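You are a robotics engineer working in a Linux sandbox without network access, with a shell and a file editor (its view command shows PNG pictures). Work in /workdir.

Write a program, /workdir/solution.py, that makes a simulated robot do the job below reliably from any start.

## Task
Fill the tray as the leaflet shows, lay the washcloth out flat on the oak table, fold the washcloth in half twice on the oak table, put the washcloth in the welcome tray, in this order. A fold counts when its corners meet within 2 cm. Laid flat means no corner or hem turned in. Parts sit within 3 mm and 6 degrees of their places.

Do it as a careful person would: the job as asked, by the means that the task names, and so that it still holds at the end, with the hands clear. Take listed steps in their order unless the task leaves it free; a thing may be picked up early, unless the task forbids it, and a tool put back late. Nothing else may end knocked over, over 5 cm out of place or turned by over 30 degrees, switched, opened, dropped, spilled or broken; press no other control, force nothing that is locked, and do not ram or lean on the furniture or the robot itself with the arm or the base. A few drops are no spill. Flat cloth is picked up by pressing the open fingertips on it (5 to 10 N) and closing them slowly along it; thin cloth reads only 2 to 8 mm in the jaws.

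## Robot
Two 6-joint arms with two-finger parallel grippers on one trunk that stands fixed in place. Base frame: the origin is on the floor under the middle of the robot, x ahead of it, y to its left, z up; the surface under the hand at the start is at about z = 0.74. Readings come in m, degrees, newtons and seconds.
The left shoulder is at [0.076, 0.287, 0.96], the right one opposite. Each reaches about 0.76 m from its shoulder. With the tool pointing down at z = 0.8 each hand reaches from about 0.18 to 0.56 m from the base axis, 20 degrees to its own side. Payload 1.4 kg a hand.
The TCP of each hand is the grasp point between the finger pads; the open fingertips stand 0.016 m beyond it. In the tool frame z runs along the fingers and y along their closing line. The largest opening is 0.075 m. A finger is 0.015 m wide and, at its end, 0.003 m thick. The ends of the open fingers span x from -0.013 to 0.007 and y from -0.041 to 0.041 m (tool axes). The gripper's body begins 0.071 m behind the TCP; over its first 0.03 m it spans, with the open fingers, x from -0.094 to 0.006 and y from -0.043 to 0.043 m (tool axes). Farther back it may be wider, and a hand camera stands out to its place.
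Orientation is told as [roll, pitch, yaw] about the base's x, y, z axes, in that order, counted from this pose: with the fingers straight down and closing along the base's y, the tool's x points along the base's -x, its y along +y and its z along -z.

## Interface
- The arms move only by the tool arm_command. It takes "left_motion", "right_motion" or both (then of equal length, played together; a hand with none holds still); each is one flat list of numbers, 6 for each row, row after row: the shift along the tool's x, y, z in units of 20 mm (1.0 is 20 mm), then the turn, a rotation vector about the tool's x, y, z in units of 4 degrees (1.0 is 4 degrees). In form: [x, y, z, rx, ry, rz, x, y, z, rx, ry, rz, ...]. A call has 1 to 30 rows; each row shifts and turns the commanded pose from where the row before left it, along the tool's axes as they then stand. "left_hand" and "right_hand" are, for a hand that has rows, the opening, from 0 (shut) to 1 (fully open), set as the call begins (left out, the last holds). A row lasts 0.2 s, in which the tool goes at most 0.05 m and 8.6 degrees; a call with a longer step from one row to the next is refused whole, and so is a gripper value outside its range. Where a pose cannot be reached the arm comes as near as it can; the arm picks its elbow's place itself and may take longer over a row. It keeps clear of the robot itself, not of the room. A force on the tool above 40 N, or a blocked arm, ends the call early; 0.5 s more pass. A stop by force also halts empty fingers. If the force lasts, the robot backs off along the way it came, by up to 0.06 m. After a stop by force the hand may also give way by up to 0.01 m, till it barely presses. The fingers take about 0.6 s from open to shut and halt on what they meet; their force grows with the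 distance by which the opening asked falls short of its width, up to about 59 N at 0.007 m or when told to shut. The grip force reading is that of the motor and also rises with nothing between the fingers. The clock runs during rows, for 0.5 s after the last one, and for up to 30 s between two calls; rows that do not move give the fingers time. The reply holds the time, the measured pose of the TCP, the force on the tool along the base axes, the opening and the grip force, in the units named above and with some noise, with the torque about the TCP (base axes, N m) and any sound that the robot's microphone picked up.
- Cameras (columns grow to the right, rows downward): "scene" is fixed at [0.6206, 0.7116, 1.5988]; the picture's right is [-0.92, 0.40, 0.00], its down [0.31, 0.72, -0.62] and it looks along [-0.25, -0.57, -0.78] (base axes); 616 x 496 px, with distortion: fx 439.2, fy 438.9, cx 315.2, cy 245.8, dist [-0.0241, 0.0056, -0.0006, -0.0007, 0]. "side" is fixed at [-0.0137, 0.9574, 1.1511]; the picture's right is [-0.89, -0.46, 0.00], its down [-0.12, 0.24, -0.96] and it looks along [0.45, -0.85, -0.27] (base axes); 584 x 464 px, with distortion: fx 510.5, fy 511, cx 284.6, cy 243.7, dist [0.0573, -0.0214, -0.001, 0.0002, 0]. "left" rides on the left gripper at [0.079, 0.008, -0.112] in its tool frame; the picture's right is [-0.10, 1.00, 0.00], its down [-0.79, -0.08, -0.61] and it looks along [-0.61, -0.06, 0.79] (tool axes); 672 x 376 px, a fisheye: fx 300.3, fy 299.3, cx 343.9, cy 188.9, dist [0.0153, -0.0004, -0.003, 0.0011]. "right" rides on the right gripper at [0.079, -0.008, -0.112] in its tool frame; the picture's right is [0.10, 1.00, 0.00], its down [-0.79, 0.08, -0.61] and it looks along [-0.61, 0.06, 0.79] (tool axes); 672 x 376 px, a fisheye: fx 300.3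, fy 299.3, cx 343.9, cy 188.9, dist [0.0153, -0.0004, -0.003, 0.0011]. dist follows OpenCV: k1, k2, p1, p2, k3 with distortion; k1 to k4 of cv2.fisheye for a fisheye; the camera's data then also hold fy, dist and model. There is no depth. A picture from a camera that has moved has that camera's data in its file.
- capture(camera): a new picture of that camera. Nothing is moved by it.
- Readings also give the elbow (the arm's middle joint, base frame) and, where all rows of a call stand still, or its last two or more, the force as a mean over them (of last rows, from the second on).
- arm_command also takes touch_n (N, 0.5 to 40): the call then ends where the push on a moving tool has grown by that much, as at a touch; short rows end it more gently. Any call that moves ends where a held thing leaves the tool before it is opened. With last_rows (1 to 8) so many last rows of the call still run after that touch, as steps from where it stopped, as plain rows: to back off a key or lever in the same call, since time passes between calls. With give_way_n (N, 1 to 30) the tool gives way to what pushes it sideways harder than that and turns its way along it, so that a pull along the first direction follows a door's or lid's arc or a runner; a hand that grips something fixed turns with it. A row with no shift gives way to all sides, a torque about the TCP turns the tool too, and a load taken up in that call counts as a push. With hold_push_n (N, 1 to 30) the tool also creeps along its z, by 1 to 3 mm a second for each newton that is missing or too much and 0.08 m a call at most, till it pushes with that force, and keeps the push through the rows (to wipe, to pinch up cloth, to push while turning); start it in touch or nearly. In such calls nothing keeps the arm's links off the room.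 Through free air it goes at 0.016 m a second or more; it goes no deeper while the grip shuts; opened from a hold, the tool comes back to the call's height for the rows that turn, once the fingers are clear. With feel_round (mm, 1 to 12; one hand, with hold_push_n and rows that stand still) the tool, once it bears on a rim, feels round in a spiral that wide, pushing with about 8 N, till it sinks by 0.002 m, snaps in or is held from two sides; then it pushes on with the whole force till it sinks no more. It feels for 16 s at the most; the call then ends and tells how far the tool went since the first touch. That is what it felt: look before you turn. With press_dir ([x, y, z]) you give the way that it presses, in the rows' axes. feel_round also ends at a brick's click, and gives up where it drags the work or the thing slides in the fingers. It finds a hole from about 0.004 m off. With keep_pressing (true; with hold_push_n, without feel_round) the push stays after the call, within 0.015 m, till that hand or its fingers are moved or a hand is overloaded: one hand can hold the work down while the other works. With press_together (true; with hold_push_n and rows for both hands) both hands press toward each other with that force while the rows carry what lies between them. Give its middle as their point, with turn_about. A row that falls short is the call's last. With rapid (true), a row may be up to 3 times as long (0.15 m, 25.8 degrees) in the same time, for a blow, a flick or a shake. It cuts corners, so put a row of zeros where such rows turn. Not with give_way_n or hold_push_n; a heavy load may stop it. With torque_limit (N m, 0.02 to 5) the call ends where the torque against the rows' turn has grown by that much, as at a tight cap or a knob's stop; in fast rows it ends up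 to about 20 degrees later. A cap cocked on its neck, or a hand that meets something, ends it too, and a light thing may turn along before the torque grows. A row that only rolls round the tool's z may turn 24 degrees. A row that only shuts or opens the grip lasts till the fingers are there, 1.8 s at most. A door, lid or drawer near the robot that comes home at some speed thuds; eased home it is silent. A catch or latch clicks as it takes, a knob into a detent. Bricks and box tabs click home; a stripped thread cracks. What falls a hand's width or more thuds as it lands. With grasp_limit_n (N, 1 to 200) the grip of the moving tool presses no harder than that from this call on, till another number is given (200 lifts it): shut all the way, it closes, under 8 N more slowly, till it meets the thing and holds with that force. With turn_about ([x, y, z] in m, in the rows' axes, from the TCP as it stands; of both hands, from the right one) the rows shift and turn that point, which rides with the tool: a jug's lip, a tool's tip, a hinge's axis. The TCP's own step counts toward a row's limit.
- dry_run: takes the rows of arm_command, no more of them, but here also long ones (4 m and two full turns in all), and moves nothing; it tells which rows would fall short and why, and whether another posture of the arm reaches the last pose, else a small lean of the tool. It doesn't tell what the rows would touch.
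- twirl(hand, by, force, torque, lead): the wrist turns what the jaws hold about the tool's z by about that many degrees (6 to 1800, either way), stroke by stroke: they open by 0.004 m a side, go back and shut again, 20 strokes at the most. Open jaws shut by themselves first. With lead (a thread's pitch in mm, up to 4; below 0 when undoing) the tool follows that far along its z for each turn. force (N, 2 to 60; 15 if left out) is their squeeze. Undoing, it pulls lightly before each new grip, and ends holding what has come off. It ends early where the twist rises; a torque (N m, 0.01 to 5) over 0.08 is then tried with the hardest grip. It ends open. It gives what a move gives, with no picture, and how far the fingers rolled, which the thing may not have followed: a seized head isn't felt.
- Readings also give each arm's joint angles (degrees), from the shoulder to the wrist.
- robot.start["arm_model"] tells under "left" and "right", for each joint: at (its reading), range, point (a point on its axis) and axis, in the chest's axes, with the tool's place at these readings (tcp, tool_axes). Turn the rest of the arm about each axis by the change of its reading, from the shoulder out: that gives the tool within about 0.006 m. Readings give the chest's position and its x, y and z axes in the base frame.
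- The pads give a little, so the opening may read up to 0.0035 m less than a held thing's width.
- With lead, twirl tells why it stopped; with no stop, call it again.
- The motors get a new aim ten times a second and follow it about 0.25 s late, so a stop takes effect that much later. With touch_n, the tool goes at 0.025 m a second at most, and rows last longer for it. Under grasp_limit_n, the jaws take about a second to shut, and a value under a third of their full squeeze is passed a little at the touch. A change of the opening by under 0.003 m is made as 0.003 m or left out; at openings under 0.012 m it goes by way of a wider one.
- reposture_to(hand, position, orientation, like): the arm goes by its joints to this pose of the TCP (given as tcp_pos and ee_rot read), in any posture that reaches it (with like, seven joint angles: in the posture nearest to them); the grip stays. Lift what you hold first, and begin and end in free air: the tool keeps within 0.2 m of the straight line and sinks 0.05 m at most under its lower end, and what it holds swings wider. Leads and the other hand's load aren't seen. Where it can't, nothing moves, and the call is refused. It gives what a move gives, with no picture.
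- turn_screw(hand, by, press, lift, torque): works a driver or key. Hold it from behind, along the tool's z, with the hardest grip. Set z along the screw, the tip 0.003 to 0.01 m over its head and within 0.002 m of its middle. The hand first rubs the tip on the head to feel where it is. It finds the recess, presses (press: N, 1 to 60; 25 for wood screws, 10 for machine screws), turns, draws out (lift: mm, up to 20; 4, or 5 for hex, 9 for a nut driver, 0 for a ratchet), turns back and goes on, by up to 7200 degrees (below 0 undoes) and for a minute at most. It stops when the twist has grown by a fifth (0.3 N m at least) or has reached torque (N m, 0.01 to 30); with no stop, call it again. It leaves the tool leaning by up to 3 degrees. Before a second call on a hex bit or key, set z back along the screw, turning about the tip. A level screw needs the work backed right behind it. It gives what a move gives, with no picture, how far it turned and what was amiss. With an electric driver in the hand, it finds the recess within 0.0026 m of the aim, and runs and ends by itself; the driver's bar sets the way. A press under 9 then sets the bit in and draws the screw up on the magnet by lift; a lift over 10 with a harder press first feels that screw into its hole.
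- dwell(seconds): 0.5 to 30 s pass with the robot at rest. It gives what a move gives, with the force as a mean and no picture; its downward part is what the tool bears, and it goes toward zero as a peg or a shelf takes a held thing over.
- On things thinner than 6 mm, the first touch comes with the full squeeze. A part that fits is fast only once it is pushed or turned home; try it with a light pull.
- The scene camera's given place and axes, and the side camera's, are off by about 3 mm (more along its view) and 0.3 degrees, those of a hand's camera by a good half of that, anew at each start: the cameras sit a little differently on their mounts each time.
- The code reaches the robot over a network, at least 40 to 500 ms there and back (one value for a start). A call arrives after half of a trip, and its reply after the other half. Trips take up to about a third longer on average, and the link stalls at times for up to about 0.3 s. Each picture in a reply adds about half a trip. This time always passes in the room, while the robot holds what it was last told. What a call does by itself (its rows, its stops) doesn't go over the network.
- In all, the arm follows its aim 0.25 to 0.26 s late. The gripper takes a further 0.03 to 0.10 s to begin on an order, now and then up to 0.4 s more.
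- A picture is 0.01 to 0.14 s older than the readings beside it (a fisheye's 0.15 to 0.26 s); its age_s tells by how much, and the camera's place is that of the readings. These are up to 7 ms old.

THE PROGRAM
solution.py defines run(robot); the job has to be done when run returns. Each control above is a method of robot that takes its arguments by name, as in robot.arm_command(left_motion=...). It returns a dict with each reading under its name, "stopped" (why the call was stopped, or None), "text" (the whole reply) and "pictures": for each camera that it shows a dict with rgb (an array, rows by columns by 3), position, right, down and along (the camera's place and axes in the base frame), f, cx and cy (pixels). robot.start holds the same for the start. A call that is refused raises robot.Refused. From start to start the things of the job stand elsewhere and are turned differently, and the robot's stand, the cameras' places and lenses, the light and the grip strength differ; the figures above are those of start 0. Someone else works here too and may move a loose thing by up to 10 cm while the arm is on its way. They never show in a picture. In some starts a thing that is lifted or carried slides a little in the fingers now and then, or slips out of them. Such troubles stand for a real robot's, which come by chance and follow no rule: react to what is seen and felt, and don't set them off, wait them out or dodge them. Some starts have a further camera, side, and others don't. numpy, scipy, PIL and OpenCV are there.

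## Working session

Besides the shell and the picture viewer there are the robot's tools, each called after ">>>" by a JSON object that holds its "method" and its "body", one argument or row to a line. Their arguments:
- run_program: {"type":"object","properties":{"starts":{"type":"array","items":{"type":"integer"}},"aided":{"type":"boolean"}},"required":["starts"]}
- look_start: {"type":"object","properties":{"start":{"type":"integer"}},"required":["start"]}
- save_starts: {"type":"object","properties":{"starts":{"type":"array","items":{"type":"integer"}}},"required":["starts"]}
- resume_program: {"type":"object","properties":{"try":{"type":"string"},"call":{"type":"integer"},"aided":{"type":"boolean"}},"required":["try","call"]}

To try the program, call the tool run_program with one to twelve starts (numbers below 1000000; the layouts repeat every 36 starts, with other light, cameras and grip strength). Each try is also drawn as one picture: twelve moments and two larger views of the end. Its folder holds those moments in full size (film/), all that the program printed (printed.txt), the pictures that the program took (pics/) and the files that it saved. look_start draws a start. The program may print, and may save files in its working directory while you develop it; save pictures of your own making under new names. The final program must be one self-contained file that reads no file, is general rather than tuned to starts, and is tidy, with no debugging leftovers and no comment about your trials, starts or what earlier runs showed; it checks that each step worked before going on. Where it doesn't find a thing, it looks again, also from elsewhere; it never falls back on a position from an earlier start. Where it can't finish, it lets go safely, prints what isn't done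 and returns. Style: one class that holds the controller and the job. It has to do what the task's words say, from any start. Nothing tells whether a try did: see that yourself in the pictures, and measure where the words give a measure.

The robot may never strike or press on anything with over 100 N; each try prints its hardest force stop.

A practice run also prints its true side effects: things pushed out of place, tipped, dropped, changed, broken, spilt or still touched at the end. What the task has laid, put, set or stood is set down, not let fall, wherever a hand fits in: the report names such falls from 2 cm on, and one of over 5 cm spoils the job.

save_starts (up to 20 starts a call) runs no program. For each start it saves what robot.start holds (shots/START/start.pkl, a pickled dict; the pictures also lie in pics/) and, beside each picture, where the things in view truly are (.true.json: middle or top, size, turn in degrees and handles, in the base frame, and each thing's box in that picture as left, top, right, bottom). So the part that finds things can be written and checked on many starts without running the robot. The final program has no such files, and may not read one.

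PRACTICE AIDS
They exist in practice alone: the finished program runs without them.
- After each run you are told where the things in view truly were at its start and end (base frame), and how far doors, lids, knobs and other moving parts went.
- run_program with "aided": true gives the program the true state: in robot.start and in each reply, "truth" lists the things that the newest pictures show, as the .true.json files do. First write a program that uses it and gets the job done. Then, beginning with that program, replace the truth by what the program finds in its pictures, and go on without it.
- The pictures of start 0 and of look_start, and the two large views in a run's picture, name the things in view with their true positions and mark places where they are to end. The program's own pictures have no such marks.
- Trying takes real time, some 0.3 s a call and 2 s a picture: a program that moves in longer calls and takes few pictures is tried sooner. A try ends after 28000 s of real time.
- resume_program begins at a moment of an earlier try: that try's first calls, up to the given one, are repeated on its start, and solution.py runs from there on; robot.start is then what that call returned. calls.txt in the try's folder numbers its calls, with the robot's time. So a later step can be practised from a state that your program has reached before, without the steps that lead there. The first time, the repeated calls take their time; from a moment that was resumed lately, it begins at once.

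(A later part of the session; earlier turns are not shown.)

```bash
cd /workdir/dev; cat src/e_reach.py; sed -n 1,330p src/g_parts.py
```

```text
    def eased(self, hand, place, axes, width=0.02, skip=("arm",)):
        """The least tilt of these tool axes with which a hand is comfortable at a place."""
        tilts = np.array([lean * toward(way) for lean in range(0, 76, 5) for way in range(0, 360, 30)])
        options = turn(np.radians(tilts)) @ axes
        q = self.joints_for(hand, np.asarray(place, float), options)
        room = self.room(hand, q, width, skip, low=True)
        cost = size(tilts) + 4 * np.clip(10 - self.slack(hand, q), 0, None) + 15 * ramp(room, 0.015, 0.005) + 1000 * (room < 0.005)
        return options[cost.argmin()]

    def bearing(self, hand, q, force):
        """Joint aims with which the tool, held up at these readings, pushes with this force."""
        tips = [place + TIP * axes[..., 2] for place, axes, *_ in (self.chain(hand, q), self.chain(hand, q + 1e-4 * np.eye(6)))]
        return q + (tips[1] - tips[0]) @ force / 1e-4 / STIFFNESS

    # ------------------------------------------------------------------ keeping track of the parts

    def note(self, name, place, axes):
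        """Remember where a part rests."""
        balls = PARTS[name]["balls"]
        posts = [(x, y, r, z + r) for (x, y, z), r in zip(place + balls[:, :3] @ axes.T, balls[:, 3])]
        self.things[name] = dict(place=place, axes=axes, posts=posts)

    def middle(self, name):
        thing = self.things[name]
        return thing["place"] + thing["axes"] @ PARTS[name]["balls"][:, :3].mean(0)

    def surroundings(self):
        """Patches of the table round the tray."""
        return [self.patch(self.tray_points([x, y, 0]), half, TABLE + 0.02) for x, y, half in (
            (0.02, 0.27, (0.13, 0.15)), (0.2, 0.27, (0.11, 0.15)), (0.22, 0.05, (0.09, 0.15)),
            (0.17, -0.13, (0.14, 0.09)), (-0.06, -0.16, (0.14, 0.06)))]

    def survey(self):
        """Get the bearings, look round the tray and note all parts that can be made out."""
        views = self.get_bearings()
        self.find_site(views)
        views += [self.observe(HANDS, patch, 0.3, 15) for patch in self.surroundings()]
        views = [view for view in views if view is not None]
        for name in PARTS:
            found = self.find(views, name)
            if found and found[2] > SURE:
                self.note(name, *found[:2])

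    def search(self, name):
        """Find a part anew, standing or fallen: first about where it was, then all round the tray."""
        clues = [self.middle(name)] if name in self.things else self.clues
        self.clues, views = [], []
        self.things.pop(name, None)
        if "seat" in PARTS[name] and any(size((clue - self.seat(name)[0])[:2]) < 0.1 for clue in clues) and self.inspect_seat(name):
            return
        patches = [self.patch(clue, 0.11, TABLE + 0.02) for clue in clues * 2]
        for patch in patches + 2 * (self.surroundings() + [self.patch(self.tray, 0.14), self.patch((0.22, self.tray[1]), (0.06, 0.2))]):
            views.append(self.observe(HANDS, patch, 0.28, 15, views))
            views = [view for view in views if view is not None]
            found = self.find(views, name, True, clues)
            if found and found[2] > SURE / 2:
                for _ in range(1 + (name == "vase")):
                    closer = self.observe(HANDS, self.patch(found[0], 0.06, found[0][2] + 0.02), 0.22, 45, views[-1:], 1.0)
                    views += [closer] * (closer is not None)
                found = self.find(views, name, True, clues)
                if found and found[2] > SURE:
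                    return self.note(name, *found[:2])
        if "seat" not in PARTS[name] or not self.inspect_seat(name):
            raise RuntimeError(f"the {name} is not to be seen")

    def track(self, view, name, reach=12):
        """Correct a part's pose from a new picture; False if it is not about where it was."""
        thing = self.things[name]
        place, axes, match = self.fit_part([view], name, thing["place"], thing["axes"], self.resting(name, thing["axes"]),
                                           (reach, reach / 2, 4, 2.5, 2))
        if name == "flower" and abs(axes[2, 2]) < 0.9:
            place, axes = self.head_end([view], place, axes)
        if match > FAIR:
            self.note(name, spot(place, thing["place"][2]), turn(twist(axes @ thing["axes"].T) * UP) @ thing["axes"])
        return match > FAIR

    def track_tray(self, view, pivot, search=0.0):
        """Correct the tray's pose from a hand's picture, most exactly about a point of it; False if it does not match."""
        fit = self.fit_to_tray(view, search)
        if fit is None:
            return False
        change = view["axes"] @ fit["axes"].T
        found = view["place"] + change @ (self.tray_points(pivot) - fit["place"])
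        yaw = self.tray[2] + twist(change)[2]
        self.tray = np.r_[(found - turn([0, 0, yaw]) @ pivot)[:2], yaw]
        for name in self.seated:
            self.note(name, *self.seat(name))
        return True

    def refind_tray(self):
        """Look at the whole tray, which may have been moved."""
        views = []
        for _ in range(4):
            view = self.observe(HANDS, self.patch(self.tray, 0.17), 0.36, 15, views)
            if view is not None:
                views.append(view)
                if self.track_tray(view, np.zeros(3), 2):
                    return
                known, rough = self.tray, self.spot_tray(view)
                self.tray = known if rough is None else rough
                if self.track_tray(view, np.zeros(3), 4):
                    return
                self.tray = known
        raise RuntimeError("the tray cannot be made out")

    def seat(self, name):
        """The pose that a part is to have in the tray."""
        return self.tray_points(PARTS[name]["seat"]), turn([0, 0, self.tray[2] + np.pi / 2])

    # ------------------------------------------------------------------ planning grasps

    def grasps(self, name, final):
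        """Tool places and axes with which a part can be taken as it rests, its widths, the openings, and costs.

        A flower is held by its head for the vase and by its stem to be laid elsewhere. Skewed jaws turn a part as they shut.
        A way from which the camera has failed to see the part costs more.
        """
        part, place, axes = PARTS[name], self.things[name]["place"], self.things[name]["axes"]
        along, pitches = axes[:, 2], np.arange(-55, 46, 5)
        point, clear, options = place + (part["grip"] if along[2] > -0.9 else 0.011) * along, 0.003, []
        if part["square"]:
            points = place + part["mesh"].reshape(-1, 3) @ axes.T
            point, clear = spot(points.mean(0), points[:, 2].max() - 0.007), 0.012
            skews = [0] if final or name == "block" else (-22, -11, 0, 11, 22)
            for across, flip, skew in itertools.product(axes.T[abs(axes[2]) < 0.5], (90, -90), skews):
                opening = min(JAW, round(np.ptp(points @ toward(heading(across) + skew)) + 0.02, 3))
                options += [(point, facing(heading(across) + flip + skew, pitch), round(np.ptp(points @ across), 3), opening,
                             abs(skew) / 15) for pitch in pitches]
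        else:
            width = 0.041 if name == "flower" else 0.03
            yaws = range(0, 360, 10) if abs(along[2]) > 0.9 else heading(along) + np.array([0] if final else [0, 180])
            cost = name == "flower" and not final
            options = [(point, facing(yaw, pitch), width, width + 0.02, cost) for yaw in yaws for pitch in pitches]
            if abs(along[2]) < 0.9 and name != "flower" and not final:
                options += [(place + at * along, facing(yaw + skew, pitch), width, 0.05 + abs(skew) / 2000, 0.5 + abs(skew) / 10)
                            for at in (0.011, 0.024, 0.037) for yaw in yaws for skew in range(-30, 31, 15) for pitch in pitches]
        if name == "flower" and along[2] < 0.9 and not final:
            clear = 0.001
            for at, flip, pitch, roll in itertools.product((0.014, 0.024, 0.045), range(0, 360, 180 if along[2] > -0.9 else 90),
                                                           pitches[:-5], range(-45, 46, 15)):
                tool = turn(np.radians(roll) * along) @ facing(heading(along) + flip, pitch)
                rim = 0.022 * unit(along * (tool[:, 2] @ along) - tool[:, 2])
                x, _, z = (((0.063 - at) * along + np.array([0 * rim, rim])) @ tool).T
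                if (x > 0.012).all() or (x < 0.8 * z - 0.02).all() or (z > 0.022).all():
                    options += [(place + at * along, turn(np.radians(skew) * UP) @ tool, 0.005, 0.024 - abs(roll) / 15000,
                                 abs(roll) / 35 + abs(skew) / 30) for skew in range(-30, 31, 15)]
            for skew, pitch, roll in itertools.product(range(-30, 31, 15) if along[2] > -0.9 else [], range(-65, -34, 5), (-30, -15, 0, 15, 30)):
                tool = turn(np.radians(skew) * UP) @ turn(np.radians(roll) * along) @ facing(heading(along), pitch)
                back = turn(np.radians(skew) * UP) @ turn(np.radians(roll) * along) @ facing(heading(along) + 180, pitch)
                options += [(point + 0.004 * UP, axes, 0.041, 0.068, 3 + abs(skew) / 15 + abs(roll) / 30) for axes in (tool, back)]
                for side in (-1, 1):
                    tool = turn(np.radians(skew) * UP) @ facing(heading(along) + 90 * side, 0, -15 * side) @ turn([0, np.radians(pitch), 0])
                    options += [(point - 0.022 * tool[:, 2] + 0.002 * UP, tool, 0.005, 0.04, 3 + abs(skew) / 15)] * (roll == 0)
        points, tools, widths, openings, costs = (np.array(column) for column in zip(*options))
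        tips = (tools[:, 2, :1] * FINGER[:4, 0] + tools[:, 2, 2:] * FINGER[:4, 2]).min(1) - abs(tools[:, 2, 1]) * (openings / 2 + 0.003)
        back = np.clip((self.floor(self.middle(name)) + clear - points[:, 2] - tips) / -tools[:, 2, 2], 0, None)
        costs = costs + np.where(back < 0.012 + 0.003 * part["square"], 60 * back, np.inf)
        for middle, tool in self.blind:
            costs += 3 * ramp(size(tools[..., 0] - tool[:, 0]), 0.9, 0.4) * (size(middle - self.middle(name)) < 0.012)
        costs += abs(np.degrees(np.arcsin(tools[:, 2, 0])) + 25) / 60 * (abs(along[2]) > 0.9 or not final)
        return points - back[:, None] * tools[..., 2], tools, widths, openings, costs

    @staticmethod
    def retreat(tools):
        """The direction in which a tool comes to a grasp and leaves it."""
        return unit(0.35 * UP - tools[..., 2])

    def strain(self, hand, places, tools, opening, skip):
        """Cost of tool poses at the table, with the way there and up; infinite where they cannot be had."""
        if len(places) > 20000:
            return np.concatenate([self.strain(hand, *half, skip) for half in zip(*(np.array_split(rows, 2) for rows in (places, tools, opening)))])
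        shifts = np.stack([0 * places, 0.025 * self.retreat(tools), 0.05 * self.retreat(tools), 0 * places + 0.04 * UP])
        q = self.joints_for(hand, places + shifts, np.broadcast_to(tools, (4,) + tools.shape))
        slack = self.slack(hand, q).min(0)
        cost = np.where(slack > 2.5, 1.5 * ramp(slack, 14, 2) ** 2 + (q[0, :, 4] - np.pi / 2) ** 2 + 0.1 * abs(q[0, :, 5]), np.inf)
        for width in np.unique(opening[np.isfinite(cost)]):
            some = np.isfinite(cost) & (opening == width)
            room = self.room(hand, q[:3, some], width, [*skip, "arm"], low=True).min(0)
            cost[some] += np.where(room > 0.001, 2 * ramp(room, 0.015, 0) ** 2, np.inf)
        return cost + 2 * ramp(tools[:, 2, 0], -0.7, -0.92)

    def plan(self, name, targets, hands=HANDS, final=False):
        """The easiest grasp that takes a part to one of these (place, axes, cost); None if none does."""
        place, axes = self.things[name]["place"], self.things[name]["axes"]
        places, tools, widths, openings, costs = self.grasps(name, final)
        ends, turns, extras = (np.array(column) for column in zip(*targets))
        changes, best, planting = turns @ axes.T, dict(cost=np.inf), name == "flower" and final
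        for hand in hands:
            taking = costs + self.strain(hand, places, tools, openings, [name])
            good = np.argsort(taking)[:min(250, np.isfinite(taking).sum())]
            if len(good):
                g, t = (index.ravel() for index in np.meshgrid(good, np.arange(len(targets))))
                there = ends[t] + (changes[t] @ (places[g] - place)[..., None])[..., 0]
                then = changes[t] @ tools[g]
                total = taking[g] + extras[t] + self.strain(hand, there, then, widths[g] + 2 * RELEASE * (1 + planting), [name] + ["vase"] * planting)
                if final:
                    total += ramp(abs(wrap(heading(then[:, :, 1].T) - 110)), 20, 120) * 4 + 4 * ramp(then[:, 2, 0], -0.25, 0.1)
                    total[then[:, 2, 0] < -0.85] = np.inf
                k = total.argmin()
                if total[k] < best["cost"]:
                    best = dict(cost=total[k], final=final, name=name, hand=hand, width=widths[g[k]], opening=openings[g[k]],
                                offset=(places[g[k]] - place) @ axes, tool=axes.T @ tools[g[k]], place=ends[t[k]], axes=turns[t[k]], then=then[k])
        return best if "hand" in best else None

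    @staticmethod
    def turned(name, axes):
        """All axes of a part that count as the same as these."""
        if name == "soap":
            return [axes * signs for signs in ((1, 1, 1), (-1, -1, 1), (1, -1, -1), (-1, 1, -1))]
        return [axes @ turn(np.radians(yaw) * UP) for yaw in range(0, 360, 10)]

    def plan_to_seat(self, name):
        place, axes = self.seat(name)
        flip = 0.024 * UP
        return self.plan(name, [(place + flip * (option[2, 2] < 0), option, 0) for option in self.turned(name, axes)], final=True)

    def plan_to_bay(self, name):
        """A plan that lays a part in the tray's bay, as near as can be to the way in which it is best taken for its seat."""
        part, now = PARTS[name], self.things[name]["axes"]
        local = np.concatenate([part["mesh"].reshape(-1, 3)] + [part["crown"]] * (name == "flower"))
        attitudes, targets = [now] + [np.eye(3)] * int(name != "flower" and now[2, 2] < 0.9), []
        if now[2, 2] < -0.9 and not part["square"]:
            attitudes = [turn(np.radians(72 if name == "flower" else 90) * toward(way)) @ now for way in range(0, 360, 30)]
        for x, y in itertools.product((-0.09, -0.045), (-0.045, 0.045, -0.155)):
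            middle = self.tray_points([x, y, BAY_FLOOR * (y > -0.1)])
            if self.gap(middle, [name]) < 0.045:
                continue
            out = heading(middle - self.arm["right"]["base"])
            for axes, yaw in itertools.product(attitudes, range(0, 360, 15)):
                axes = turn(np.radians(yaw) * UP) @ axes
                standing = axes[2, 2] > 0.9
                lengthwise = axes[:, 0 if part["square"] else 2]
                cost = abs(wrap(heading(lengthwise) - out - 90, 180)) / 15 * (lengthwise[2] < 0.9)
                cost += 3 * (not standing and name != "flower") + 5 * size(middle[:2] - self.arm["right"]["base"][:2]) + 3 * (y < -0.1)
                points = local @ axes.T
                targets.append((middle - spot((points.max(0) + points.min(0)) / 2, points[:, 2].min()), axes, cost))
        return self.plan(name, targets) if targets else None

    # ------------------------------------------------------------------ taking and setting down

    def clear_pose(self, hand, place, axes, way=UP, below=0.0):
        """The first pose along a way from this one in which the hand and its load are above the clutter."""
        for far in np.arange(0.05, 0.3, 0.01):
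            there = place + far * way
            if there[2] - max(below, 0.03) > TABLE + CLUTTER + 0.005:
                tool = self.eased(hand, there, axes, JAW)
                if self.room(hand, self.joints_for(hand, there, tool), JAW, ["arm"]) > 0.01:
                    return there, tool
        raise RuntimeError(f"no room over the table for the {hand} hand")

    def take(self, plan):
        """Grasp and lift a part as planned; False, with the hand clear again, if it is not where it was thought to be.

        A part that was found again in the same spot after the hand's camera missed it is taken on trust.
        """
        name, hand = plan["name"], plan["hand"]
        hidden = any(size(middle - self.middle(name)) < 0.012 for middle, _ in self.blind)

        def grasp():
            thing = self.things[name]
            return thing["place"] + thing["axes"] @ plan["offset"], thing["axes"] @ plan["tool"]

        planned, tool = grasp()
        way = self.retreat(tool)
        self.park(OTHER[hand])
        self.travel(hand, self.joints_for(hand, *self.clear_pose(hand, planned, tool, way)), plan["opening"])
        for stations, step in (([0.045], 0.02), ([0.01, 0], 0.015)):
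            seen = self.track(self.look(hand), name)
            if not (seen or hidden) or size(grasp()[0] - planned) > 0.015:
                self.blind += [(self.middle(name), tool)] * (not seen)
                self.rise(hand)
                return False
            place, tool = grasp()
            self.steer(hand, [(place + far * way, tool) for far in stations], step)
        self.settle(hand, place, tool, 0.0015, 2)
        self.hold_still([hand], 2, 0.0, grasp_limit_n=12 if name == "flower" else 45)
        place, tool = self.pose(hand)
        self.squeeze(name, place, tool)
        thing = self.things[name]
        leeway = self.resting(name, thing["axes"], 0.0015) * [1, 1, 3, 1, 1, 0.3]
        found, axes, match = self.fit_part([self.look(hand)], name, thing["place"], thing["axes"], leeway, (8, 6, 4, 2.5, 2))
        if match < FAIR:
            found, axes = thing["place"], thing["axes"]
        self.load = dict(name=name, hand=hand, width=self.width(hand), place=(found - place) @ tool, axes=tool.T @ axes,
                         origin=dict(name=name, hand=hand, place=spot(found, thing["place"][2]), axes=axes, then=tool))
        self.busy.add(hand)
        if not max(plan["width"] - 0.008, 0.001) < self.width(hand) < plan["width"] + 0.007:
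            self.release(plan["opening"])
            return False
        place, tool = self.goal(hand)
        self.steer(hand, [(place + 0.035 * UP, tool)], 0.012)
        self.steer(hand, [self.clear_pose(hand, place, tool, below=self.hang())], 0.02)
        del self.things[name]
        return True

    def squeeze(self, name, place, tool):
        """Note a part where shut jaws leave it: square to them and midway between them."""
        found, axes, across = self.things[name]["place"], self.things[name]["axes"], tool[:, 1]
        level = [axis for axis in (axes.T if PARTS[name]["square"] else axes.T[2:]) if abs(axis[2]) < 0.5]
        if level:
            along = min(level + [np.cross(UP, level[0])], key=lambda axis: abs(unit(axis) @ across))
            spin = turn(-np.arctan(along @ across / (np.cross(UP, along) @ across)) * UP)
            found, axes = place + spin @ (found - place), spin @ axes
        centre = found + axes[:, 2] * (PARTS[name]["grip"] if name == "flower" else PARTS[name]["balls"][:, 2].mean())
        self.note(name, found - spot(across, 0) * ((centre - place) @ across) / size(across[:2]) ** 2, axes)

    def load_pose(self, place, tool):
        """Pose of the held part for a pose of the tool."""
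        return place + tool @ self.load["place"], tool @ self.load["axes"]

    def hang(self):
        """How far the held part reaches from the TCP."""
        return size(self.load["place"]) + 0.01

    def fit_load(self, views):
        """Pose of the held part in the room and its match, from its hand's picture and any others."""
        name, (place, tool) = self.load["name"], views[0]["tool"]
        found, axes = self.load_pose(place, tool)

        def fit(drop, shift, swing, slide, reaches):
            leeway = np.kron(np.eye(2), tool) * [shift, 0.0007, shift, swing / 2, swing, swing / 2]
            leeway[:3, 3:] = np.cross(leeway[3:, 3:].T, found + axes @ PARTS[name]["balls"][:, :3].mean(0) - place).T
            return self.fit_part(views, name, found - drop * UP, axes, np.c_[leeway, [0, 0, slide, 0, 0, 0]], reaches)

        if len(views) > 1:
            return fit(0, 0.004, 0.05, 0.005, (8, 6, 4, 2.5, 2))
        firm = fit(0, 0.001, 0.015, 0.001, (6, 4, 2.5, 2))
        slid = max((fit(drop, 0.001, 0.05, 0.005, (16, 10, 6, 4, 2.5, 2)) for drop in (0, 0.008, 0.016, -0.008)), key=lambda trial: trial[2])
        return slid if slid[2] > firm[2] + 0.1 else firm

    def check_load(self, *views):
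        """Correct the part's pose in the jaws, in which it may have slid; False if the pictures do not show it well enough."""
        load, (place, tool) = self.load, views[0]["tool"]
        if self.width(load["hand"]) < load["width"] / 2:
            raise RuntimeError(f"the {load['name']} has slipped from the jaws")
        found, axes, match = self.fit_load(views)
        if match > FAIR / len(views):
            load["place"], load["axes"] = (found - place) @ tool, tool.T @ axes
        return match > FAIR / len(views)

    def tool_for(self, place, axes, tool):
        """The tool pose near these tool axes that gives the held part this pose; a round part keeps its spin."""
        held = tool @ self.load["axes"]
```

```bash
cd /workdir/dev; sed -n 238,356p src/h_cloth.py
```

```text
    def let_go(self, hands, opening, sweep=np.zeros(3)):
        """Open the jaws, draw them off the cloth and take the hands up; notes where they leave a corner that is doubled."""
        self.doubled = [self.pose(hand)[0] for hand in hands if self.width(hand) > 0.0062]
        self.hold_still(hands, 1, opening)
        with contextlib.suppress(RuntimeError):
            ends = {hand: self.by_tips(hand, self.fingertips(pose) + sweep, pose[1]) for hand, pose in zip(hands, map(self.goal, hands))}
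            self.glide({hand: [end, self.clear_pose(hand, *end)] for hand, end in ends.items()}, 0.015, stray=0.06)
        self.withdraw(hands)

    def abandon_cloth(self):
        """After a mishap: lower whatever part of the cloth is still held onto its site, and let go."""
        holding = [hand for hand in HANDS if 0.001 < self.width(hand) < 0.02]
        for hand in HANDS:
            if hand not in holding:
                self.hold_still([hand], 1, 0.06)
                self.withdraw([hand])
        if holding:
            points, tools = ({hand: self.goal(hand)[k] for hand in holding} for k in (0, 1))
            middle = np.mean(list(points.values()), 0)
            shift = spot(np.clip(middle - self.site, -0.08, 0.08) + self.site - middle, 0) * (middle[2] > TABLE + 0.1)
            for share in (1, 0):
                ends = {hand: spot(point + shift, self.floor(point + shift) + 0.012 + share * (point[2] - TABLE - 0.02)) for hand, point in points.items()}
                poses = self.abreast(ends, tools) if len(holding) == 2 else {hand: self.by_tips(hand, ends[hand], tools[hand]) for hand in holding}
                self.glide({hand: [pose] for hand, pose in poses.items()}, 0.02, stray=1)
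            self.let_go(holding, 0.06)

    def lag(self, hand):
        """How far a hand's fingertips trail their command."""
        return self.fingertips(self.goal(hand)) - self.fingertips(self.pose(hand))

    def span(self, pose):
        """Distance between the two hands' fingertips, as they stand or as commanded."""
        return size(self.fingertips(pose("left")) - self.fingertips(pose("right")))

    # ------------------------------------------------------------------ laying the cloth out

    def plan_spread(self, one, two):
        """The easiest way to take a hem by its two corners and bring it square before the robot; None if there is none."""
        chord, plans = heading(two["point"] - one["point"]), []
        for hands, way in ((HANDS, -1), (HANDS[::-1], 1)):
            swing, options = wrap(90 * way - chord), {}
            if abs(swing) > 110:
                continue
            for hand, tip, diagonal in zip(hands, (one, two), (45, 135)):
                options[hand] = self.pinches(hand, tip["point"] + 0.022 * toward(tip["inward"]), tip["inward"] + 90, 0.06, range(-60, 61, 15))
                out = heading(self.site + [way * 0.13, -0.125 * self.arm[hand]["side"], 0] - self.arm[hand]["base"])
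                for option in options[hand]:
                    off = option["yaw"] + swing + wrap(chord + diagonal - tip["inward"]) - out
                    option.update(tip=tip, end=out + np.clip(off, -80, 80), cost=option["cost"] + max(abs(off) - 80, 0) / 15)
            grips = self.pair(options, 0.06)
            if grips:
                plans.append(dict(grips=grips, way=way, cost=sum(grip["cost"] for grip in grips.values()) + abs(swing) / 90 + 3 * (way > 0)))
        return min(plans, key=lambda plan: plan["cost"], default=None)

    def spread(self, grips, way, **_):
        """Lift the cloth by two corners, pull the hem between them straight, and lay the cloth out while drawing it along."""
        for hand, view in self.hover(grips, 0.06).items():
            grips[hand]["point"] = self.tip_again(view, grips[hand]["tip"])
        self.pinch(grips)
        first, line = (grips["left"]["point"] + grips["right"]["point"]) / 2, spot(grips["left"]["point"] - grips["right"]["point"], 0)

        def poses(stations):
            """Paths through stations (middle, gap, share of the turn)."""
            path = [self.abreast(
                {hand: middle - self.arm[hand]["side"] * gap / 2 * toward(90 + (1 - share) * wrap(heading(line) - 90)) for hand in HANDS},
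                {hand: facing(grip["yaw"] + share * (grip["end"] - grip["yaw"]), -10) for hand, grip in grips.items()})
                for middle, gap, share in stations]
            return {hand: [station[hand] for station in path] for hand in HANDS}

        top, gap = np.array([0.38, self.site[1], TABLE + 0.33]), min(size(line), 0.22)
        self.haul(poses([(spot(first + share * (top - first), TABLE + height), size(line) + share * (gap - size(line)), share)
                         for share, height in ((0, 0.07), (0.3, 0.16), (0.65, 0.25), (1, 0.33))]))
        while gap < 0.42 and self.span(self.goal) - self.span(self.pose) < 0.012:
            gap += 0.02
            self.haul(poses([(top, gap, 1)]), 0.01, rest=1)
        gap = self.span(self.pose) + 0.003
        self.say("taut", gap)
        run = 0.357 if way < 0 else min(0.357, self.site[0] - 0.07)
        stations = [(self.site + [way * (0.124 - share * run), 0, height], gap, 1) for share, height in (
            (1, 0.31), (0.93, 0.275), (0.735, 0.215), (0.37, 0.115), (0.09, 0.04), (0, 0.008))]
        self.haul(poses(stations[:1]), 0.02, rest=4)
        self.haul(poses(stations[1:]))
        self.let_go(HANDS, 0.06)

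    def smooth(self, corners, ends):
        """Stroke two corners of the open cloth outward, so that its hems straighten; False if the hands cannot."""
        outs = {hand: unit(corners[k] - corners.mean(0)) for hand, k in zip(HANDS, ends)}
        grips = self.pair({hand: self.pinches(hand, corners[k], 0, 0.012, range(-90, 90, 15)) for hand, k in zip(HANDS, ends)}, 0.012)
        if grips:
            for hand, grip in grips.items():
                grip["point"] = grip["point"] - 0.024 * outs[hand]
            self.hover(grips, 0.012)
            tracks = {}
            for hand, (place, tool) in self.press(grips, 0.004, 4).items():
                postures = self.joints_for(hand, place + np.outer((0.005, 0.01, 0.015, 0.02, 0.025, 0.025), outs[hand]), np.array([tool] * 6))
                tracks[hand] = np.array([self.bearing(hand, q, -4 * UP) for q in postures] + [postures[-1]])
            self.play(tracks)
            self.let_go(HANDS, 0.025)
            self.doubled = []
        return bool(grips)

    def drag(self, point, across, stations, height=0.004):
        """Pinch the cloth with one hand and draw it through stations; False if no hand can."""
        grips = [grip for hand in HANDS for grip in self.pinches(hand, point, across, 0.06, range(-75, 76, 15))[:1]]
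        if grips:
            grip = min(grips, key=lambda grip: grip["cost"] + 8 * size((np.array(stations) - self.arm[grip["hand"]]["base"])[:, :2]).max())
            hand = grip["hand"]
            self.hover({hand: grip}, 0.06)
            self.pinch({hand: grip}, height)
            self.haul({hand: [self.by_tips(hand, station, grip["tool"]) for station in stations]})
            self.let_go([hand], 0.06)
        return bool(grips)

    def nudge(self, outline, shift, ranks):
        """Draw the cloth along the table by a part of its outline that ranks first."""
        for k in np.argsort(ranks)[:120:10]:
            point = outline[k] + 0.03 * unit(outline.mean(0) - outline[k])
            if self.drag(point, heading(shift), [spot(point + share * shift, self.floor(point + share * shift) + rise)
```

```bash
cd /workdir/dev; sed -n 330,643p src/g_parts.py
```

```text
        held = tool @ self.load["axes"]
        if PARTS[self.load["name"]]["square"]:
            tool = axes @ self.load["axes"].T
        else:
            tool = turn(np.cross(held[:, 2], axes[:, 2])) @ tool
        return place - tool @ self.load["place"], tool

    def carry(self, hand, place, tool):
        """Bring the held part over a pose of the tool, and see that it is still in the jaws."""
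        self.travel(hand, self.joints_for(hand, *self.clear_pose(hand, place, tool, below=self.hang())), step=0.03, below=self.hang())
        view = self.look(hand)
        self.check_load(view)
        return view

    def release(self, opening=0.0):
        """Open the jaws, at first barely so that they flick nothing, and take the hand away from what it held."""
        hand, name, width = self.load["hand"], self.load["name"], self.width(self.load["hand"])
        place, tool = self.pose(hand)
        self.note(name, *self.load_pose(place, tool))
        self.load = None
        self.busy.discard(hand)
        self.steer(hand, [(place + 0.3 * (self.goal(hand)[0] - place), tool)])
        for gap in (width + RELEASE, max(opening, width + 2 * RELEASE + 0.001)):
            self.hold_still([hand], 2, gap)
        self.steer(hand, [(self.goal(hand)[0] + 0.045 * self.retreat(tool), tool)], 0.012)
        view = self.look(hand)
        self.rise(hand)
        return view

    def rise(self, hand):
        """Take an empty hand above the clutter."""
        if self.room(hand, self.joints(hand), skip=["arm"]) < 0.005:
            place, tool = self.goal(hand)
            self.steer(hand, [self.clear_pose(hand, place - 0.03 * UP, tool)])

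    def withdraw(self, hands=HANDS):
        """Take empty hands above the clutter, by way of a step aside if they are in each other's way."""
        for hand in hands:
            for _ in range(3):
                try:
                    self.rise(hand)
                    break
                except RuntimeError:
                    place, tool = self.goal(hand)
                    place = place + [0.015 * np.sign(0.4 - place[0]), -0.03 * self.arm[hand]["side"], 0.015]
                    self.move(hand, place, self.eased(hand, place, tool))

    def set_down(self, plan):
        """Stand or lay the held part on a level face; False if it is not seen to stay as it was put."""
        hand, name = plan["hand"], plan["name"]
        self.carry(hand, *self.tool_for(plan["place"], plan["axes"], plan["then"]))
        place, tool = self.tool_for(plan["place"], plan["axes"], plan["then"])
        self.steer(hand, [(place + 0.03 * UP, tool), (place + 0.015 * UP, tool), (place + 0.006 * UP, tool)], 0.025)
        self.sink(hand, self.pose(hand)[0][2] - place[2] + 0.002)
        view = self.release()
        self.note(name, spot(self.things[name]["place"], plan["place"][2]), plan["axes"])
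        return self.track(view, name)

    def mouth(self, view, name):
        """Where a picture shows the opening of a part's seat; None if it does not."""
        point = self.tray_points(spot(PARTS[name]["seat"], PARTS[name]["rim"]))
        if name == "flower":
            _, shift, depth = self.mark(view, "vase", *self.seat("vase"), 2.5 / size(point - view["place"]))
            return self.on_level(view, self.project(view, point) + shift, point[2]) if depth > MARKED else None
        fit = self.fit_to_tray(view, 1)
        return None if fit is None else self.on_level(view, self.project(fit, point), point[2])

    def line_up(self, helped):
        """Measure the held part against the opening under it, if helped also from the side; returns that opening."""
        hand, name = self.load["hand"], self.load["name"]
        view = self.look(hand)
        self.track_tray(view, spot(PARTS[name]["seat"], TRAY_TOP))
        mouth = self.mouth(view, name)
        if mouth is None or not self.check_load(view):
            raise RuntimeError(f"the {name} and its place are not to be made out")
        side = helped and self.observe([OTHER[hand]], self.patch(mouth, 0.04, mouth[2] + 0.005), 0.2, 52, [view], 1.2)
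        seen = self.mouth(side, name) if side else None
        if seen is not None:
            self.check_load(self.look(hand), dict(side, place=side["place"] + mouth - seen))
        return mouth

    def approach(self, hand, place, tool):
        """Come down to a pose with each joint turning the same way as ever, so that its friction and its play repeat."""
        q = self.joints_for(hand, place - 0.0035 * UP, tool)
        if self.play({hand: self.within_range(hand, q - np.outer((1, 1, 0.6, 0.25, 0), RUN_UP))}):
            raise RuntimeError(f"the {hand} arm was stopped over the tray")

    def home_in(self, hand, place, tool, point):
        """Approach a pose again and again, until a point of the tool is read to be there."""
        aim = place
        for gain in (0.9, 0.6, 0.5, 0.5, 0.5, 0):
            self.approach(hand, aim, tool)
            there, axes = self.pose(hand)
            miss = place + tool @ point - there - axes @ point
            self.say("   miss", miss * 1000)
            if size(miss[:2]) < 0.0008 and abs(miss[2]) < 0.0025:
                return
            aim = aim + gain * miss

    def sink(self, hand, depth):
        place, tool = self.goal(hand)
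        self.steer(hand, [(place - depth * UP, tool)], 0.005)

    def press_in(self, hand, level):
        """Let the tool creep down until its load bears; if that is above a level, feel round for the opening.

        A tool that points far forward cannot feel, as its wrist gives. Ending on a touch brings the command back to the tool.
        """
        down = (-UP @ self.aim[hand][1]).tolist()
        stopped = self.hold_still([hand], 12, hold_push_n=4, press_dir=down)
        self.say("   crept", (self.pose(hand)[0][2] - level) * 1000, stopped, self.true_offset(self.load["name"]))
        if self.pose(hand)[0][2] > level and down[2] > 0.85:
            stopped = self.hold_still([hand], 2, hold_push_n=8, feel_round=6, press_dir=down)
            self.say("   felt", (self.pose(hand)[0][2] - level) * 1000, stopped is not None, self.true_offset(self.load["name"]))
        if not stopped:
            self.move(hand, self.goal(hand)[0] - 0.025 * UP, step=0.001, touch_n=0.5)

    def insert(self, plan):
        """Lower the held part into its seat and let go; a part that stays on the rim is lifted and tried nearer and farther."""
        hand, name = plan["hand"], plan["name"]
        seat = np.array(PARTS[name]["seat"])
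        rim, flip = spot(seat, PARTS[name]["rim"]), (plan["place"][2] - TABLE - seat[2]) * UP
        spin = turn([0, 0, -self.tray[2]]) @ plan["axes"]

        def tool_at(point):
            return self.tool_for(point + flip, turn([0, 0, self.tray[2]]) @ spin, plan["then"])

        for _ in range(3):
            known = self.tray
            if not self.track_tray(self.carry(hand, *tool_at(self.tray_points(seat))), rim, 2):
                self.refind_tray()
            if size(self.tray[:2] - known[:2]) < 0.012:
                break
        mouth = self.tray_points(rim)
        for attempt, farther in enumerate(np.array([0, 0.0015, 0.005, -0.003, 0.008, -0.006]) * (0.4 if name == "flower" else 1)):
            self.steer(hand, [tool_at(mouth + 0.03 * UP)], 0.02)
            self.approach(hand, *tool_at(mouth + 0.015 * UP))
            mouth = self.line_up(attempt > 0 or name == "flower")
            place, tool = tool_at(mouth + 0.004 * UP)
            place -= (farther + GLOSS * (name == "vase")) * unit(spot(tool[:, 0], 0))
            self.home_in(hand, place, tool, self.load["place"])
            depth = min(rim[2] - seat[2], 0.01 if name == "flower" else 0.016, (place + TIP * tool[:, 2] - mouth)[2] - 0.008)
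            if name == "vase" or attempt and "flask" in name:
                self.press_in(hand, place[2] - 0.004 - depth / 2)
            else:
                self.sink(hand, self.pose(hand)[0][2] - place[2] + 0.017)
            found, axes, match = self.fit_load([self.look(hand)])
            miss = found - flip - mouth
            self.say("insert", name, attempt, "at", miss * 1000, np.degrees(np.arccos(abs(axes[2, 2]))), match)
            if miss[2] < -0.42 * depth and size(miss[:2]) < 0.007 + abs(farther) and abs(axes[2, 2]) > 0.98:
                break
            self.sink(hand, -0.025)
            self.check_load(self.look(hand))
        else:
            raise RuntimeError(f"the {name} does not go into its place")
        bottom = tool_at(self.tray_points(seat))[0][2]
        for _ in range(1 + (name == "flower")):
            if self.pose(hand)[0][2] > bottom + 0.0015:
                self.sink(hand, self.pose(hand)[0][2] - bottom + 0.001)
        self.say("left", self.pose(hand)[0][2] - bottom)
        return self.release(plan["opening"] - 0.004 if name == "flower" else 0)

    def inspect_seat(self, name, view=None):
        """Look for a part in or on its seat, upright or cocked, from two sides unless a given picture shows it home."""
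        place, axes = self.seat(name)
        if view is not None:
            self.note(name, *self.fit_part([view], name, place, axes, self.resting(name, axes, 0.001, 0.003), (14, 8, 4, 2.5, 2))[:2])
            if name != "flower" and self.sits(name) and self.shows([view], name, **self.things[name]):
                return True
            self.note(name, place, axes)
        views = []
        for slant, distance in ((55, 0.2), (25, 0.2), (45, 0.24), (35, 0.27), (30, 0.3)):
            view = len(views) < 2 and self.observe(HANDS, self.patch(place, 0.05, TABLE + 0.05), distance, slant, views, 1.0)
            view = view and self.fit_to_tray(view, 2)
            views += [view] * bool(view)
        mouth = spot(place, TABLE + PARTS[name]["rim"])
        starts = [(place, axes), (mouth, axes)] + [
            (place if name == "flower" else mouth - 0.004 * UP, turn(lean * toward(way)) @ axes)
            for lean in ((0.1,) if name == "flower" else (0.25, 0.5)) for way in range(0, 360, 45)]
        leeway = self.resting(name, axes, 0.002, 0.004) * [1, 1, 0.2 if name == "flower" else 1, 1, 1, 1]
        trials = [self.fit_part(views, name, *start, leeway, (14, 8, 4, 2.5, 2)) for start in starts]
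        found = max(trials, key=lambda trial: trial[2] + 0.05 * (trial is trials[0]))
        self.say("inspect", name, found[2], (found[0] - place) * 1000, np.degrees(np.arccos(found[1][2, 2])))
        self.things.pop(name, None)
        if self.shows(views, name, *found[:2]):
            self.note(name, *found[:2])
        return name in self.things

    def shows(self, views, name, place, axes, **_):
        """Whether pictures bear out a pose of a part."""
        depths = [self.mark(view, name, place, axes, 3)[2] for view in views if PARTS[name]["mark"]]
        if name == "vase" and max(depths, default=0) < MARKED:
            return False
        if name == "flower" and len(views) > 1 and min(depths) > 0.6 * MARKED:
            return True
        return self.fit_part(views, name, place, axes, self.resting(name, axes) / 10, (2,))[2] > FAIR

    def sits(self, name, tries=0):
        """Whether a part was last seen upright in its seat; the more tries it has taken, the more lean will do."""
        place, axes = self.seat(name)
        thing = self.things[name]
        off = self.middle(name) - place - axes @ PARTS[name]["balls"][:, :3].mean(0)
        return size(off[:2]) < 0.004 and abs(off[2]) < 0.005 and abs(thing["axes"][2, 2]) > np.cos(np.radians(min(3.6 + 0.3 * tries, 5.5)))

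    def recover(self):
        """After a mishap: put back whatever is still held, and take the hands clear of the table."""
        if self.load:
            hand, origin = self.load["hand"], self.load["origin"]
            self.clues = [self.pose(hand)[0], origin["place"]]
            if self.width(hand) > max(self.load["width"] / 2, 0.001):
                try:
                    self.sink(hand, -np.clip(TABLE + CLUTTER + self.hang() - self.goal(hand)[0][2], 0, None))
                    self.set_down(origin)
                except RuntimeError:
                    if self.load:
                        place, axes = self.load_pose(*self.goal(hand))
                        height = (place + PARTS[self.load["name"]]["mesh"] @ axes.T)[..., 2].min() - self.floor(place)
                        self.move(hand, self.goal(hand)[0] - max(height - 0.002, 0.001) * UP, step=0.008)
                        self.release()
        self.load = None
        self.busy.clear()
        self.withdraw()

    def choose(self, name, earlier=()):
        """The next plan for a part: to its seat if that is easy once the earlier parts are seated, else to the bay."""
        things = dict(self.things)
        for other in earlier:
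            self.note(other, *self.seat(other))
        direct = self.plan_to_seat(name)
        self.things = things
        if direct is not None and direct["cost"] < (5 if self.floor(self.middle(name)) > TABLE else 2.5):
            return direct
        return self.plan_to_bay(name) or direct

    def rake(self, name):
        """Push a part that is hard to grasp into easier reach with shut fingertips; False if no hand can."""
        thing, balls, count = self.things[name], PARTS[name]["balls"], 15000
        centres = thing["place"] + balls[:, :3] @ thing["axes"].T
        middle, best = np.average(centres, 0, balls[:, 3] ** 3), dict(cost=np.inf)
        for hand in HANDS:
            out = heading(middle - self.arm[hand]["base"])
            ways, heights = toward(self.dice.uniform(0, 360, count)), self.dice.uniform(0.007, 0.022, (count, 1))
            tools = facing(out + self.dice.uniform(-20, 20, count), self.dice.uniform(-70, 20, count))
            tools = tools @ turn(self.dice.uniform(-2, 2, (count, 1)) * UP)
            start = spot(middle, self.floor(middle)) + heights * UP - (balls[:, 3].max() + 0.017) * ways - TIP * tools[..., 2]
            path = start + np.array([0.04 * self.retreat(tools)] + [far * ways for far in (0, 0.018, 0.036, 0.053, 0.07)])
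            swept = centres + np.array([0.015, 0.03, 0.05])[:, None, None, None] * ways[:, None]
            free = (np.minimum(self.gap(swept, [name]), self.ground(swept + 0.012 * UP) + 0.01) - balls[:, 3]).min(-1)
            cost = abs(size((middle + 0.05 * ways - self.arm[hand]["base"])[:, :2]) - 0.35) + 0.03 * ramp(free, 0.02, -0.01).sum(0) + heights[:, 0]
            q = self.joints_for(hand, path, np.broadcast_to(tools, (6,) + tools.shape))
            some = np.flatnonzero(self.slack(hand, q).min(0) > 2)
            room = np.concatenate([self.room(hand, q[:2, some], 0, ["arm"], True), self.room(hand, q[2:, some], 0, [name, "arm"], True)]).min(0)
            for k in some[room > 0.003]:
                if cost[k] < best["cost"]:
                    best = dict(cost=cost[k], hand=hand, path=[(place, tools[k]) for place in path[:, k]])
        if "hand" not in best:
            return False
        hand, path = best["hand"], best["path"]
        self.say("rake", name, hand, best["cost"], path[1][0], path[-1][0] - path[1][0])
        self.park(OTHER[hand])
        self.travel(hand, self.joints_for(hand, *self.clear_pose(hand, *path[1], self.retreat(path[1][1]))), 0)
        self.steer(hand, path, 0.01)
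        self.rise(hand)
        self.see_block()
        return True

    def fill(self, name, earlier=()):
        """Get a part into its seat; while earlier parts are to come first, only to where they will not be in its way."""
        sure = name in self.things
        for attempt in range(self.patience):
            with self.attempt(self.recover):
                if not sure:
                    if attempt and not self.folded:
                        self.uncover(name)
                    self.search(name)
                if self.sits(name, attempt):
                    self.seated.append(name)
                    return self.note(name, *self.seat(name))
                plan, sure = self.choose(name, earlier), False
                awkward = plan is None or plan["cost"] > max(9 - attempt, 6)
                if earlier and (awkward or plan["final"]):
                    return
                if awkward and (self.unblock(name) or self.rake(name)) or plan is None:
                    continue
                self.say("plan", name, plan["final"], plan["hand"], plan["cost"], "pitch", np.degrees(np.arcsin(plan["then"][2, 0])), "yaw", heading(-plan["then"][:, 0]))
                if not self.take(plan):
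                    continue
                if plan["final"]:
                    sure = self.inspect_seat(name, self.insert(plan))
                    self.clues = [self.seat(name)[0]] * (not sure)
                else:
                    sure = self.set_down(plan)
        if not earlier:
            raise RuntimeError(f"the {name} is not in its place")

    def check_tray(self):
        """See that the parts sit in the tray, and seat again those that do not; the flower tells for the vase too."""
        self.refind_tray()
        view = self.observe(HANDS, self.patch(self.tray_points([0.1, 0, 0]), (0.04, 0.09), TABLE + 0.05), 0.25, 35)
        view = view and self.fit_to_tray(view, 2)
        for name in ORDER:
            if name != "vase":
                self.seated.remove(name)
                self.inspect_seat(name, view)
                self.fill(name)

    def fill_tray(self):
        """Seat all parts in the leaflet's order, having first fetched those that would be hard to take later."""
        self.survey()
        for k in range(len(ORDER) - 1, 0, -1):
            self.fill(ORDER[k], ORDER[:k])
        for name in ORDER:
            self.fill(name)
        self.check_tray()
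```

```bash
cd /workdir/dev; cat devtools.py exp/lib.py exp/all.py exp/refold.py build.py; cat t107.py
```

```text
import pickle, time, traceback, copy
NAMES = {'yellow flask': 'monoi flask', 'pink flask': 'lotion flask', 'blue flask': 'bath salts flask', 'vase': 'bud vase', 'flower': 'tiare flower', 'soap': 'guest soap', 'block': 'flower block'}
HALF = {'vase': .024, 'flower': .0335, 'soap': .012, 'block': .014}


def view_truth(H, name):
    T = H.spy.log[-1].get("truth") or {}
    if NAMES[name] in T and "welcome tray" in H.spy.truth:
        t = H.spy.truth["welcome tray"]
        return H.tray_points((np.array(T[NAMES[name]]["centre"]) - spot(t["centre"], TABLE)) @ turn([0, 0, np.radians(t["yaw"] + 90)]))



RESUME = None


class Spy:
    """Development only: logs every call."""

    def __init__(self, robot):
        self.inner, self.start, self.log, self.calls = robot, robot.start, [], 0
        self.truth = {}
        self.note(robot.start)

    def note(self, reply):
        fresh = {t["name"] + (" top" if "top" in t else ""): t for t in reply.get("truth") or []}
        self.truth.update(fresh)
        return fresh

    def __getattr__(self, name):
        def call(**args):
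            self.calls += 1
            try:
                reply = getattr(self.inner, name)(**args)
            except Exception as error:
                self.log.append(dict(n=self.calls, kind=name, args=args, error=str(error)))
                raise
            self.log.append(dict(n=self.calls, kind=name, args=args, truth=self.note(reply),
                                 reply={k: v for k, v in reply.items() if k not in ("pictures", "truth", "arm_model")}))
            return reply
        call.__name__ = name
        return self.inner.Refused if name == "Refused" else call


class Dev(Housekeeper):
    def __init__(self, robot):
        spy = Spy(robot)
        self.spy, self.tag = spy, ""
        self.notes = open("notes.txt", "w")
        self.first_truth = robot.start.get("truth")
        super().__init__(spy)

    def say(self, *what):
        text = " ".join(np.array2string(w, precision=4, suppress_small=True, max_line_width=200) if isinstance(w, np.ndarray)
                        else f"{w:.4g}" if isinstance(w, float) else str(w) for w in what)
        print(f"[{self.spy.calls} t={self.now['t']:.0f}]", text, file=self.notes, flush=True)

    def look(self, camera):
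        view = super().look(camera)
        self.spy.log[-1].update(tag=self.tag, flaw={h: f.copy() for h, f in self.flaw.items()}, width=view.get("width"),
                                tray=None if self.tray is None else np.array(self.tray), camera=camera, mind=self.mind())
        view["n"] = self.spy.calls
        return view

    def mind(self):
        return copy.deepcopy({k: v for k, v in self.__dict__.items() if k in ("things", "seated", "load", "busy", "tray", "site", "edge")})

    def take(self, plan):
        self.tag = "take " + plan["name"]
        return super().take(plan)

    def insert(self, plan):
        self.tag = "seat " + plan["name"]
        return super().insert(plan)

    def set_down(self, plan, **k):
        self.tag = "lay " + plan["name"]
        return super().set_down(plan, **k)

    def flatten(self):
        self.tag = "flatten"
        return super().flatten()

    def survey(self):
        self.tag = "survey"
        super().survey()
        self.say("missing", [n for n in PARTS if n not in self.things])

    def stow(self):
        print("folded", spread_of(self)[-1], "t", round(self.now["t"]), end=" ")
        self.tag = "stow"
        super().stow()
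        print("stowed", spread_of(self)[-1], end=" ")

    def clear_site(self):
        self.look("scene")
        print("parts", *[self.true_offset(n).astype(int) for n in ORDER], "t", round(self.now["t"]), end=" ")
        self.tag = "clear"
        return super().clear_site()

    def tidy_up(self):
        self.tag = "tidy"
        return super().tidy_up()

    def fold_over(self, *a):
        self.tag = "fold1"
        return super().fold_over(*a)

    def fold_across(self, *a):
        self.tag = "fold2"
        return super().fold_across(*a)

    def true_offset(self, name):
        """truth: centre of a part from its seat, mm, and tilt"""
        T = self.spy.truth
        if NAMES[name] not in T: return None
        t = T["welcome tray"]
        c = (np.array(T[NAMES[name]]["centre"]) - spot(t["centre"], TABLE)) @ turn([0, 0, np.radians(t["yaw"] + 90)])
        return np.r_[(c - PARTS[name]["seat"] - HALF.get(name, .039) * UP) * 1000, T[NAMES[name]]["tilt"]].round()

    def sink(self, hand, depth):
        before = self.true_offset(self.load["name"]) if self.load and self.tag[:4] == "seat" else None
        super().sink(hand, depth)
        if before is not None: self.say("   true", before, "->", self.true_offset(self.load["name"]))

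    def search(self, name):
        self.tag = "search " + name
        self.say("search", name)
        return super().search(name)

    def track(self, view, name, *a):
        was = self.things[name]["place"]
        ok = super().track(view, name, *a)
        t = view_truth(self, name)
        self.say("  track", name, ok, ((self.things[name]["place"] - was) * 1000).round(1), "err", None if t is None else ((self.things[name]["place"] + self.things[name]["axes"][:, 2] * HALF.get(name, 0.039) - t) * 1000).round(1))
        return ok

    def check_load(self, *views):
        was = dict(self.load)
        ok = super().check_load(*views)
        self.say("  load", len(views), ((self.load["place"] - was["place"]) * 1000).round(1), np.degrees(twist(self.load["axes"] @ was["axes"].T)).round(1), "w", self.width(was["hand"]) * 1000, "" if ok else "POOR")
        return ok

    def play(self, tracks, grip=None, **options):
        mind, first = self.mind(), len(self.spy.log)
        result = super().play(tracks, grip, **options)
        self.spy.log[first].update(mind=mind)
        self.spy.log[-1].update(tag=self.tag, aim=dict(self.aim), pose={h: self.pose(h) for h in HANDS})
        return result

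    def own(self, p):
        t, tray = self.frames
        return self.tray_points((np.array(p, float) - spot(t["centre"], TABLE)) @ turn([0, 0, np.radians(t["yaw"] + 90)]), tray)

    def get_bearings(self):
        views = super().get_bearings()
        self.frames = self.spy.truth["welcome tray"], self.tray.copy()
        return views

    def corners(self, camera="scene"):
        self.look(camera)
        return self.own(self.spy.truth["washcloth"]["own_corners"])

    def report(self, what, outline=None, *more):
        C = self.corners()
        if outline is not None:
            self.spy.log[-1].update(outline=outline, cloth_views=[v["n"] for v in self.cloth_views])
        self.spy.log[-1].update(report=what, corners=C)
        self.say(what, *more, "open", self.spy.truth["washcloth"]["lies_open"], "area", "" if outline is None else enclosed(outline) / CLOTH ** 2,
                 ((C - [0, 0, TABLE]) * 1000).round().astype(int).tolist())

    def state(self, hand, what=""):
        p, R = self.pose(hand)
        self.say(what, hand, "pos", p, "aim-read", (self.aim[hand][0] - self.reading(hand)[0]) * 1000, "F", np.array(self.now[hand + "_ft_force"]),
                 "w", self.width(hand) * 1000, "gf", self.now[hand + "_grip_force"], self.now["stopped"])

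    def dump(self):
        state = {k: v for k, v in self.__dict__.items() if k not in ("robot", "spy", "notes", "now")}
        pickle.dump(dict(log=self.spy.log, state=state, start={k: v for k, v in self.spy.start.items()}), open("log.pkl", "wb"))
        print("cpu", round(time.process_time()), "MB", __import__("resource").getrusage(0).ru_maxrss // 1024, "t", self.now["t"], "calls", self.spy.calls)

    def restore(self, run, call):
        old = pickle.load(open(f"/workdir/runs/{run}/log.pkl", "rb"))
        self.spy.start = old["start"]
        self.spy.truth = {}
        for key in ("arm", "mount", "flaw", "tray", "sightings", "first_truth", "oak", "backdrop", "frames"):
            if key in old["state"]:
                setattr(self, key, old["state"][key])
        self.__dict__.update([e for e in old["log"] if e["n"] <= call + 1 and "mind" in e][-1]["mind"] if "oak" in old["state"] else {})
        self.aim = dict([e for e in old["log"] if e["n"] <= call and "aim" in e][-1]["aim"])
        self.spy.log = [dict(e, kind="old " + e["kind"]) for e in old["log"] if e["n"] <= call]


def run(robot):
    if RESUME:
        first, now = pickle.load(open(f"/workdir/runs/{RESUME[0]}/log.pkl", "rb"))["start"], robot.start

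        class Shim:
            start = first

            def __getattr__(self, name):
                return getattr(robot, name)
        keeper = Dev(Shim())
        keeper.now = now
        keeper.restore(*RESUME)
        keeper.spy.calls = RESUME[1]
    else:
        keeper = Dev(robot)
    try:
        experiment(keeper)
    except Exception:
        print("\n".join(l for l in traceback.format_exc().splitlines() if not l.startswith("    "))[-500:])
    finally:
        keeper.dump()
def spread_of(H):
    C = H.corners()[:, :2]
    return (np.sort(size(C[:, None] - C)[np.triu_indices(4, 1)]) * 1000).round().astype(int)
def experiment(H):
    H.patience = 8
    H.work()
def experiment(H):
    H.tag = "cal"
    H.patience = 6
    views = H.get_bearings()
    H.find_site(views)
    del views
    H.say("edge", H.edge, H.edge - H.tray[0], H.site)
    for k in range(2):
        H.fold_twice()
        print("folded", spread_of(H)[-1], "t", round(H.now["t"]), end=" ")
    H.stow()
import glob,sys
src=''.join(open(f).read() for f in sorted(glob.glob('/workdir/dev/src/*.py')))
open('/workdir/dev/job.py','w').write(src)
if len(sys.argv)>1:
    if sys.argv[1]!='final': src+='\n\n'+open('/workdir/dev/devtools.py').read()+'\n\n'+open('/workdir/dev/exp/lib.py').read()+'\n\n'+open('/workdir/dev/exp/'+sys.argv[1]+'.py').read()
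    open('/workdir/solution.py','w').write(src)
    compile(src,'solution.py','exec')
import sys
from common import *
import job as jb
# 1. first large free-air lags; 2. own clearance at the robot's "other arm" stops
for d in sorted(sum([glob.glob(f'/workdir/runs/{a}_*') for a in sys.argv[1].split(',')],[])):
    if not os.path.exists(d+'/log.pkl'): continue
    R=Run(os.path.basename(d)); H=R.H; off={h:0 for h in jb.HANDS}; last=None
    for e in R.log:
        r=e.get('reply') or {}
        if e['kind']!='arm_command' or not r: continue
        H.now=r; why=r['stopped'] or next((v for k,v in r.items() if 'out of reach' in k),None)
        if why and 'other arm' in why:
            B=[H.body(h,H.joints(h),H.width(h)) for h in jb.HANDS]
            S=jb.size(B[0][0][:,None]-B[1][0])-B[0][1][:,None]-B[1][1]; i,j=np.unravel_index(S.argmin(),S.shape)
            print(R.name,e['n'],e.get('tag'),'apart %.0f full %.0f'%(H.apart(*B)*1000,S.min()*1000),i,j)
        if why: last=(e['n'],[k[:5] for k in e['args'] if 'motion' in k],[k[:5] for k in r if 'out of reach' in k],why[:150])
        if 'aim' in e:
            for h in jb.HANDS:
                if h+'_motion' in e['args'] and r[h+'_tcp_pos'][2]>.86:
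                    lag=jb.size(e['aim'][h][0]-r[h+'_tcp_pos'])*1000
                    if lag>15 and off[h]<15 and r[h+'_gripper_width']>.02: print('   DESYNC',R.name,e['n'],h,round(lag),last)
                    if r[h+'_gripper_width']>.02: off[h]=lag
```

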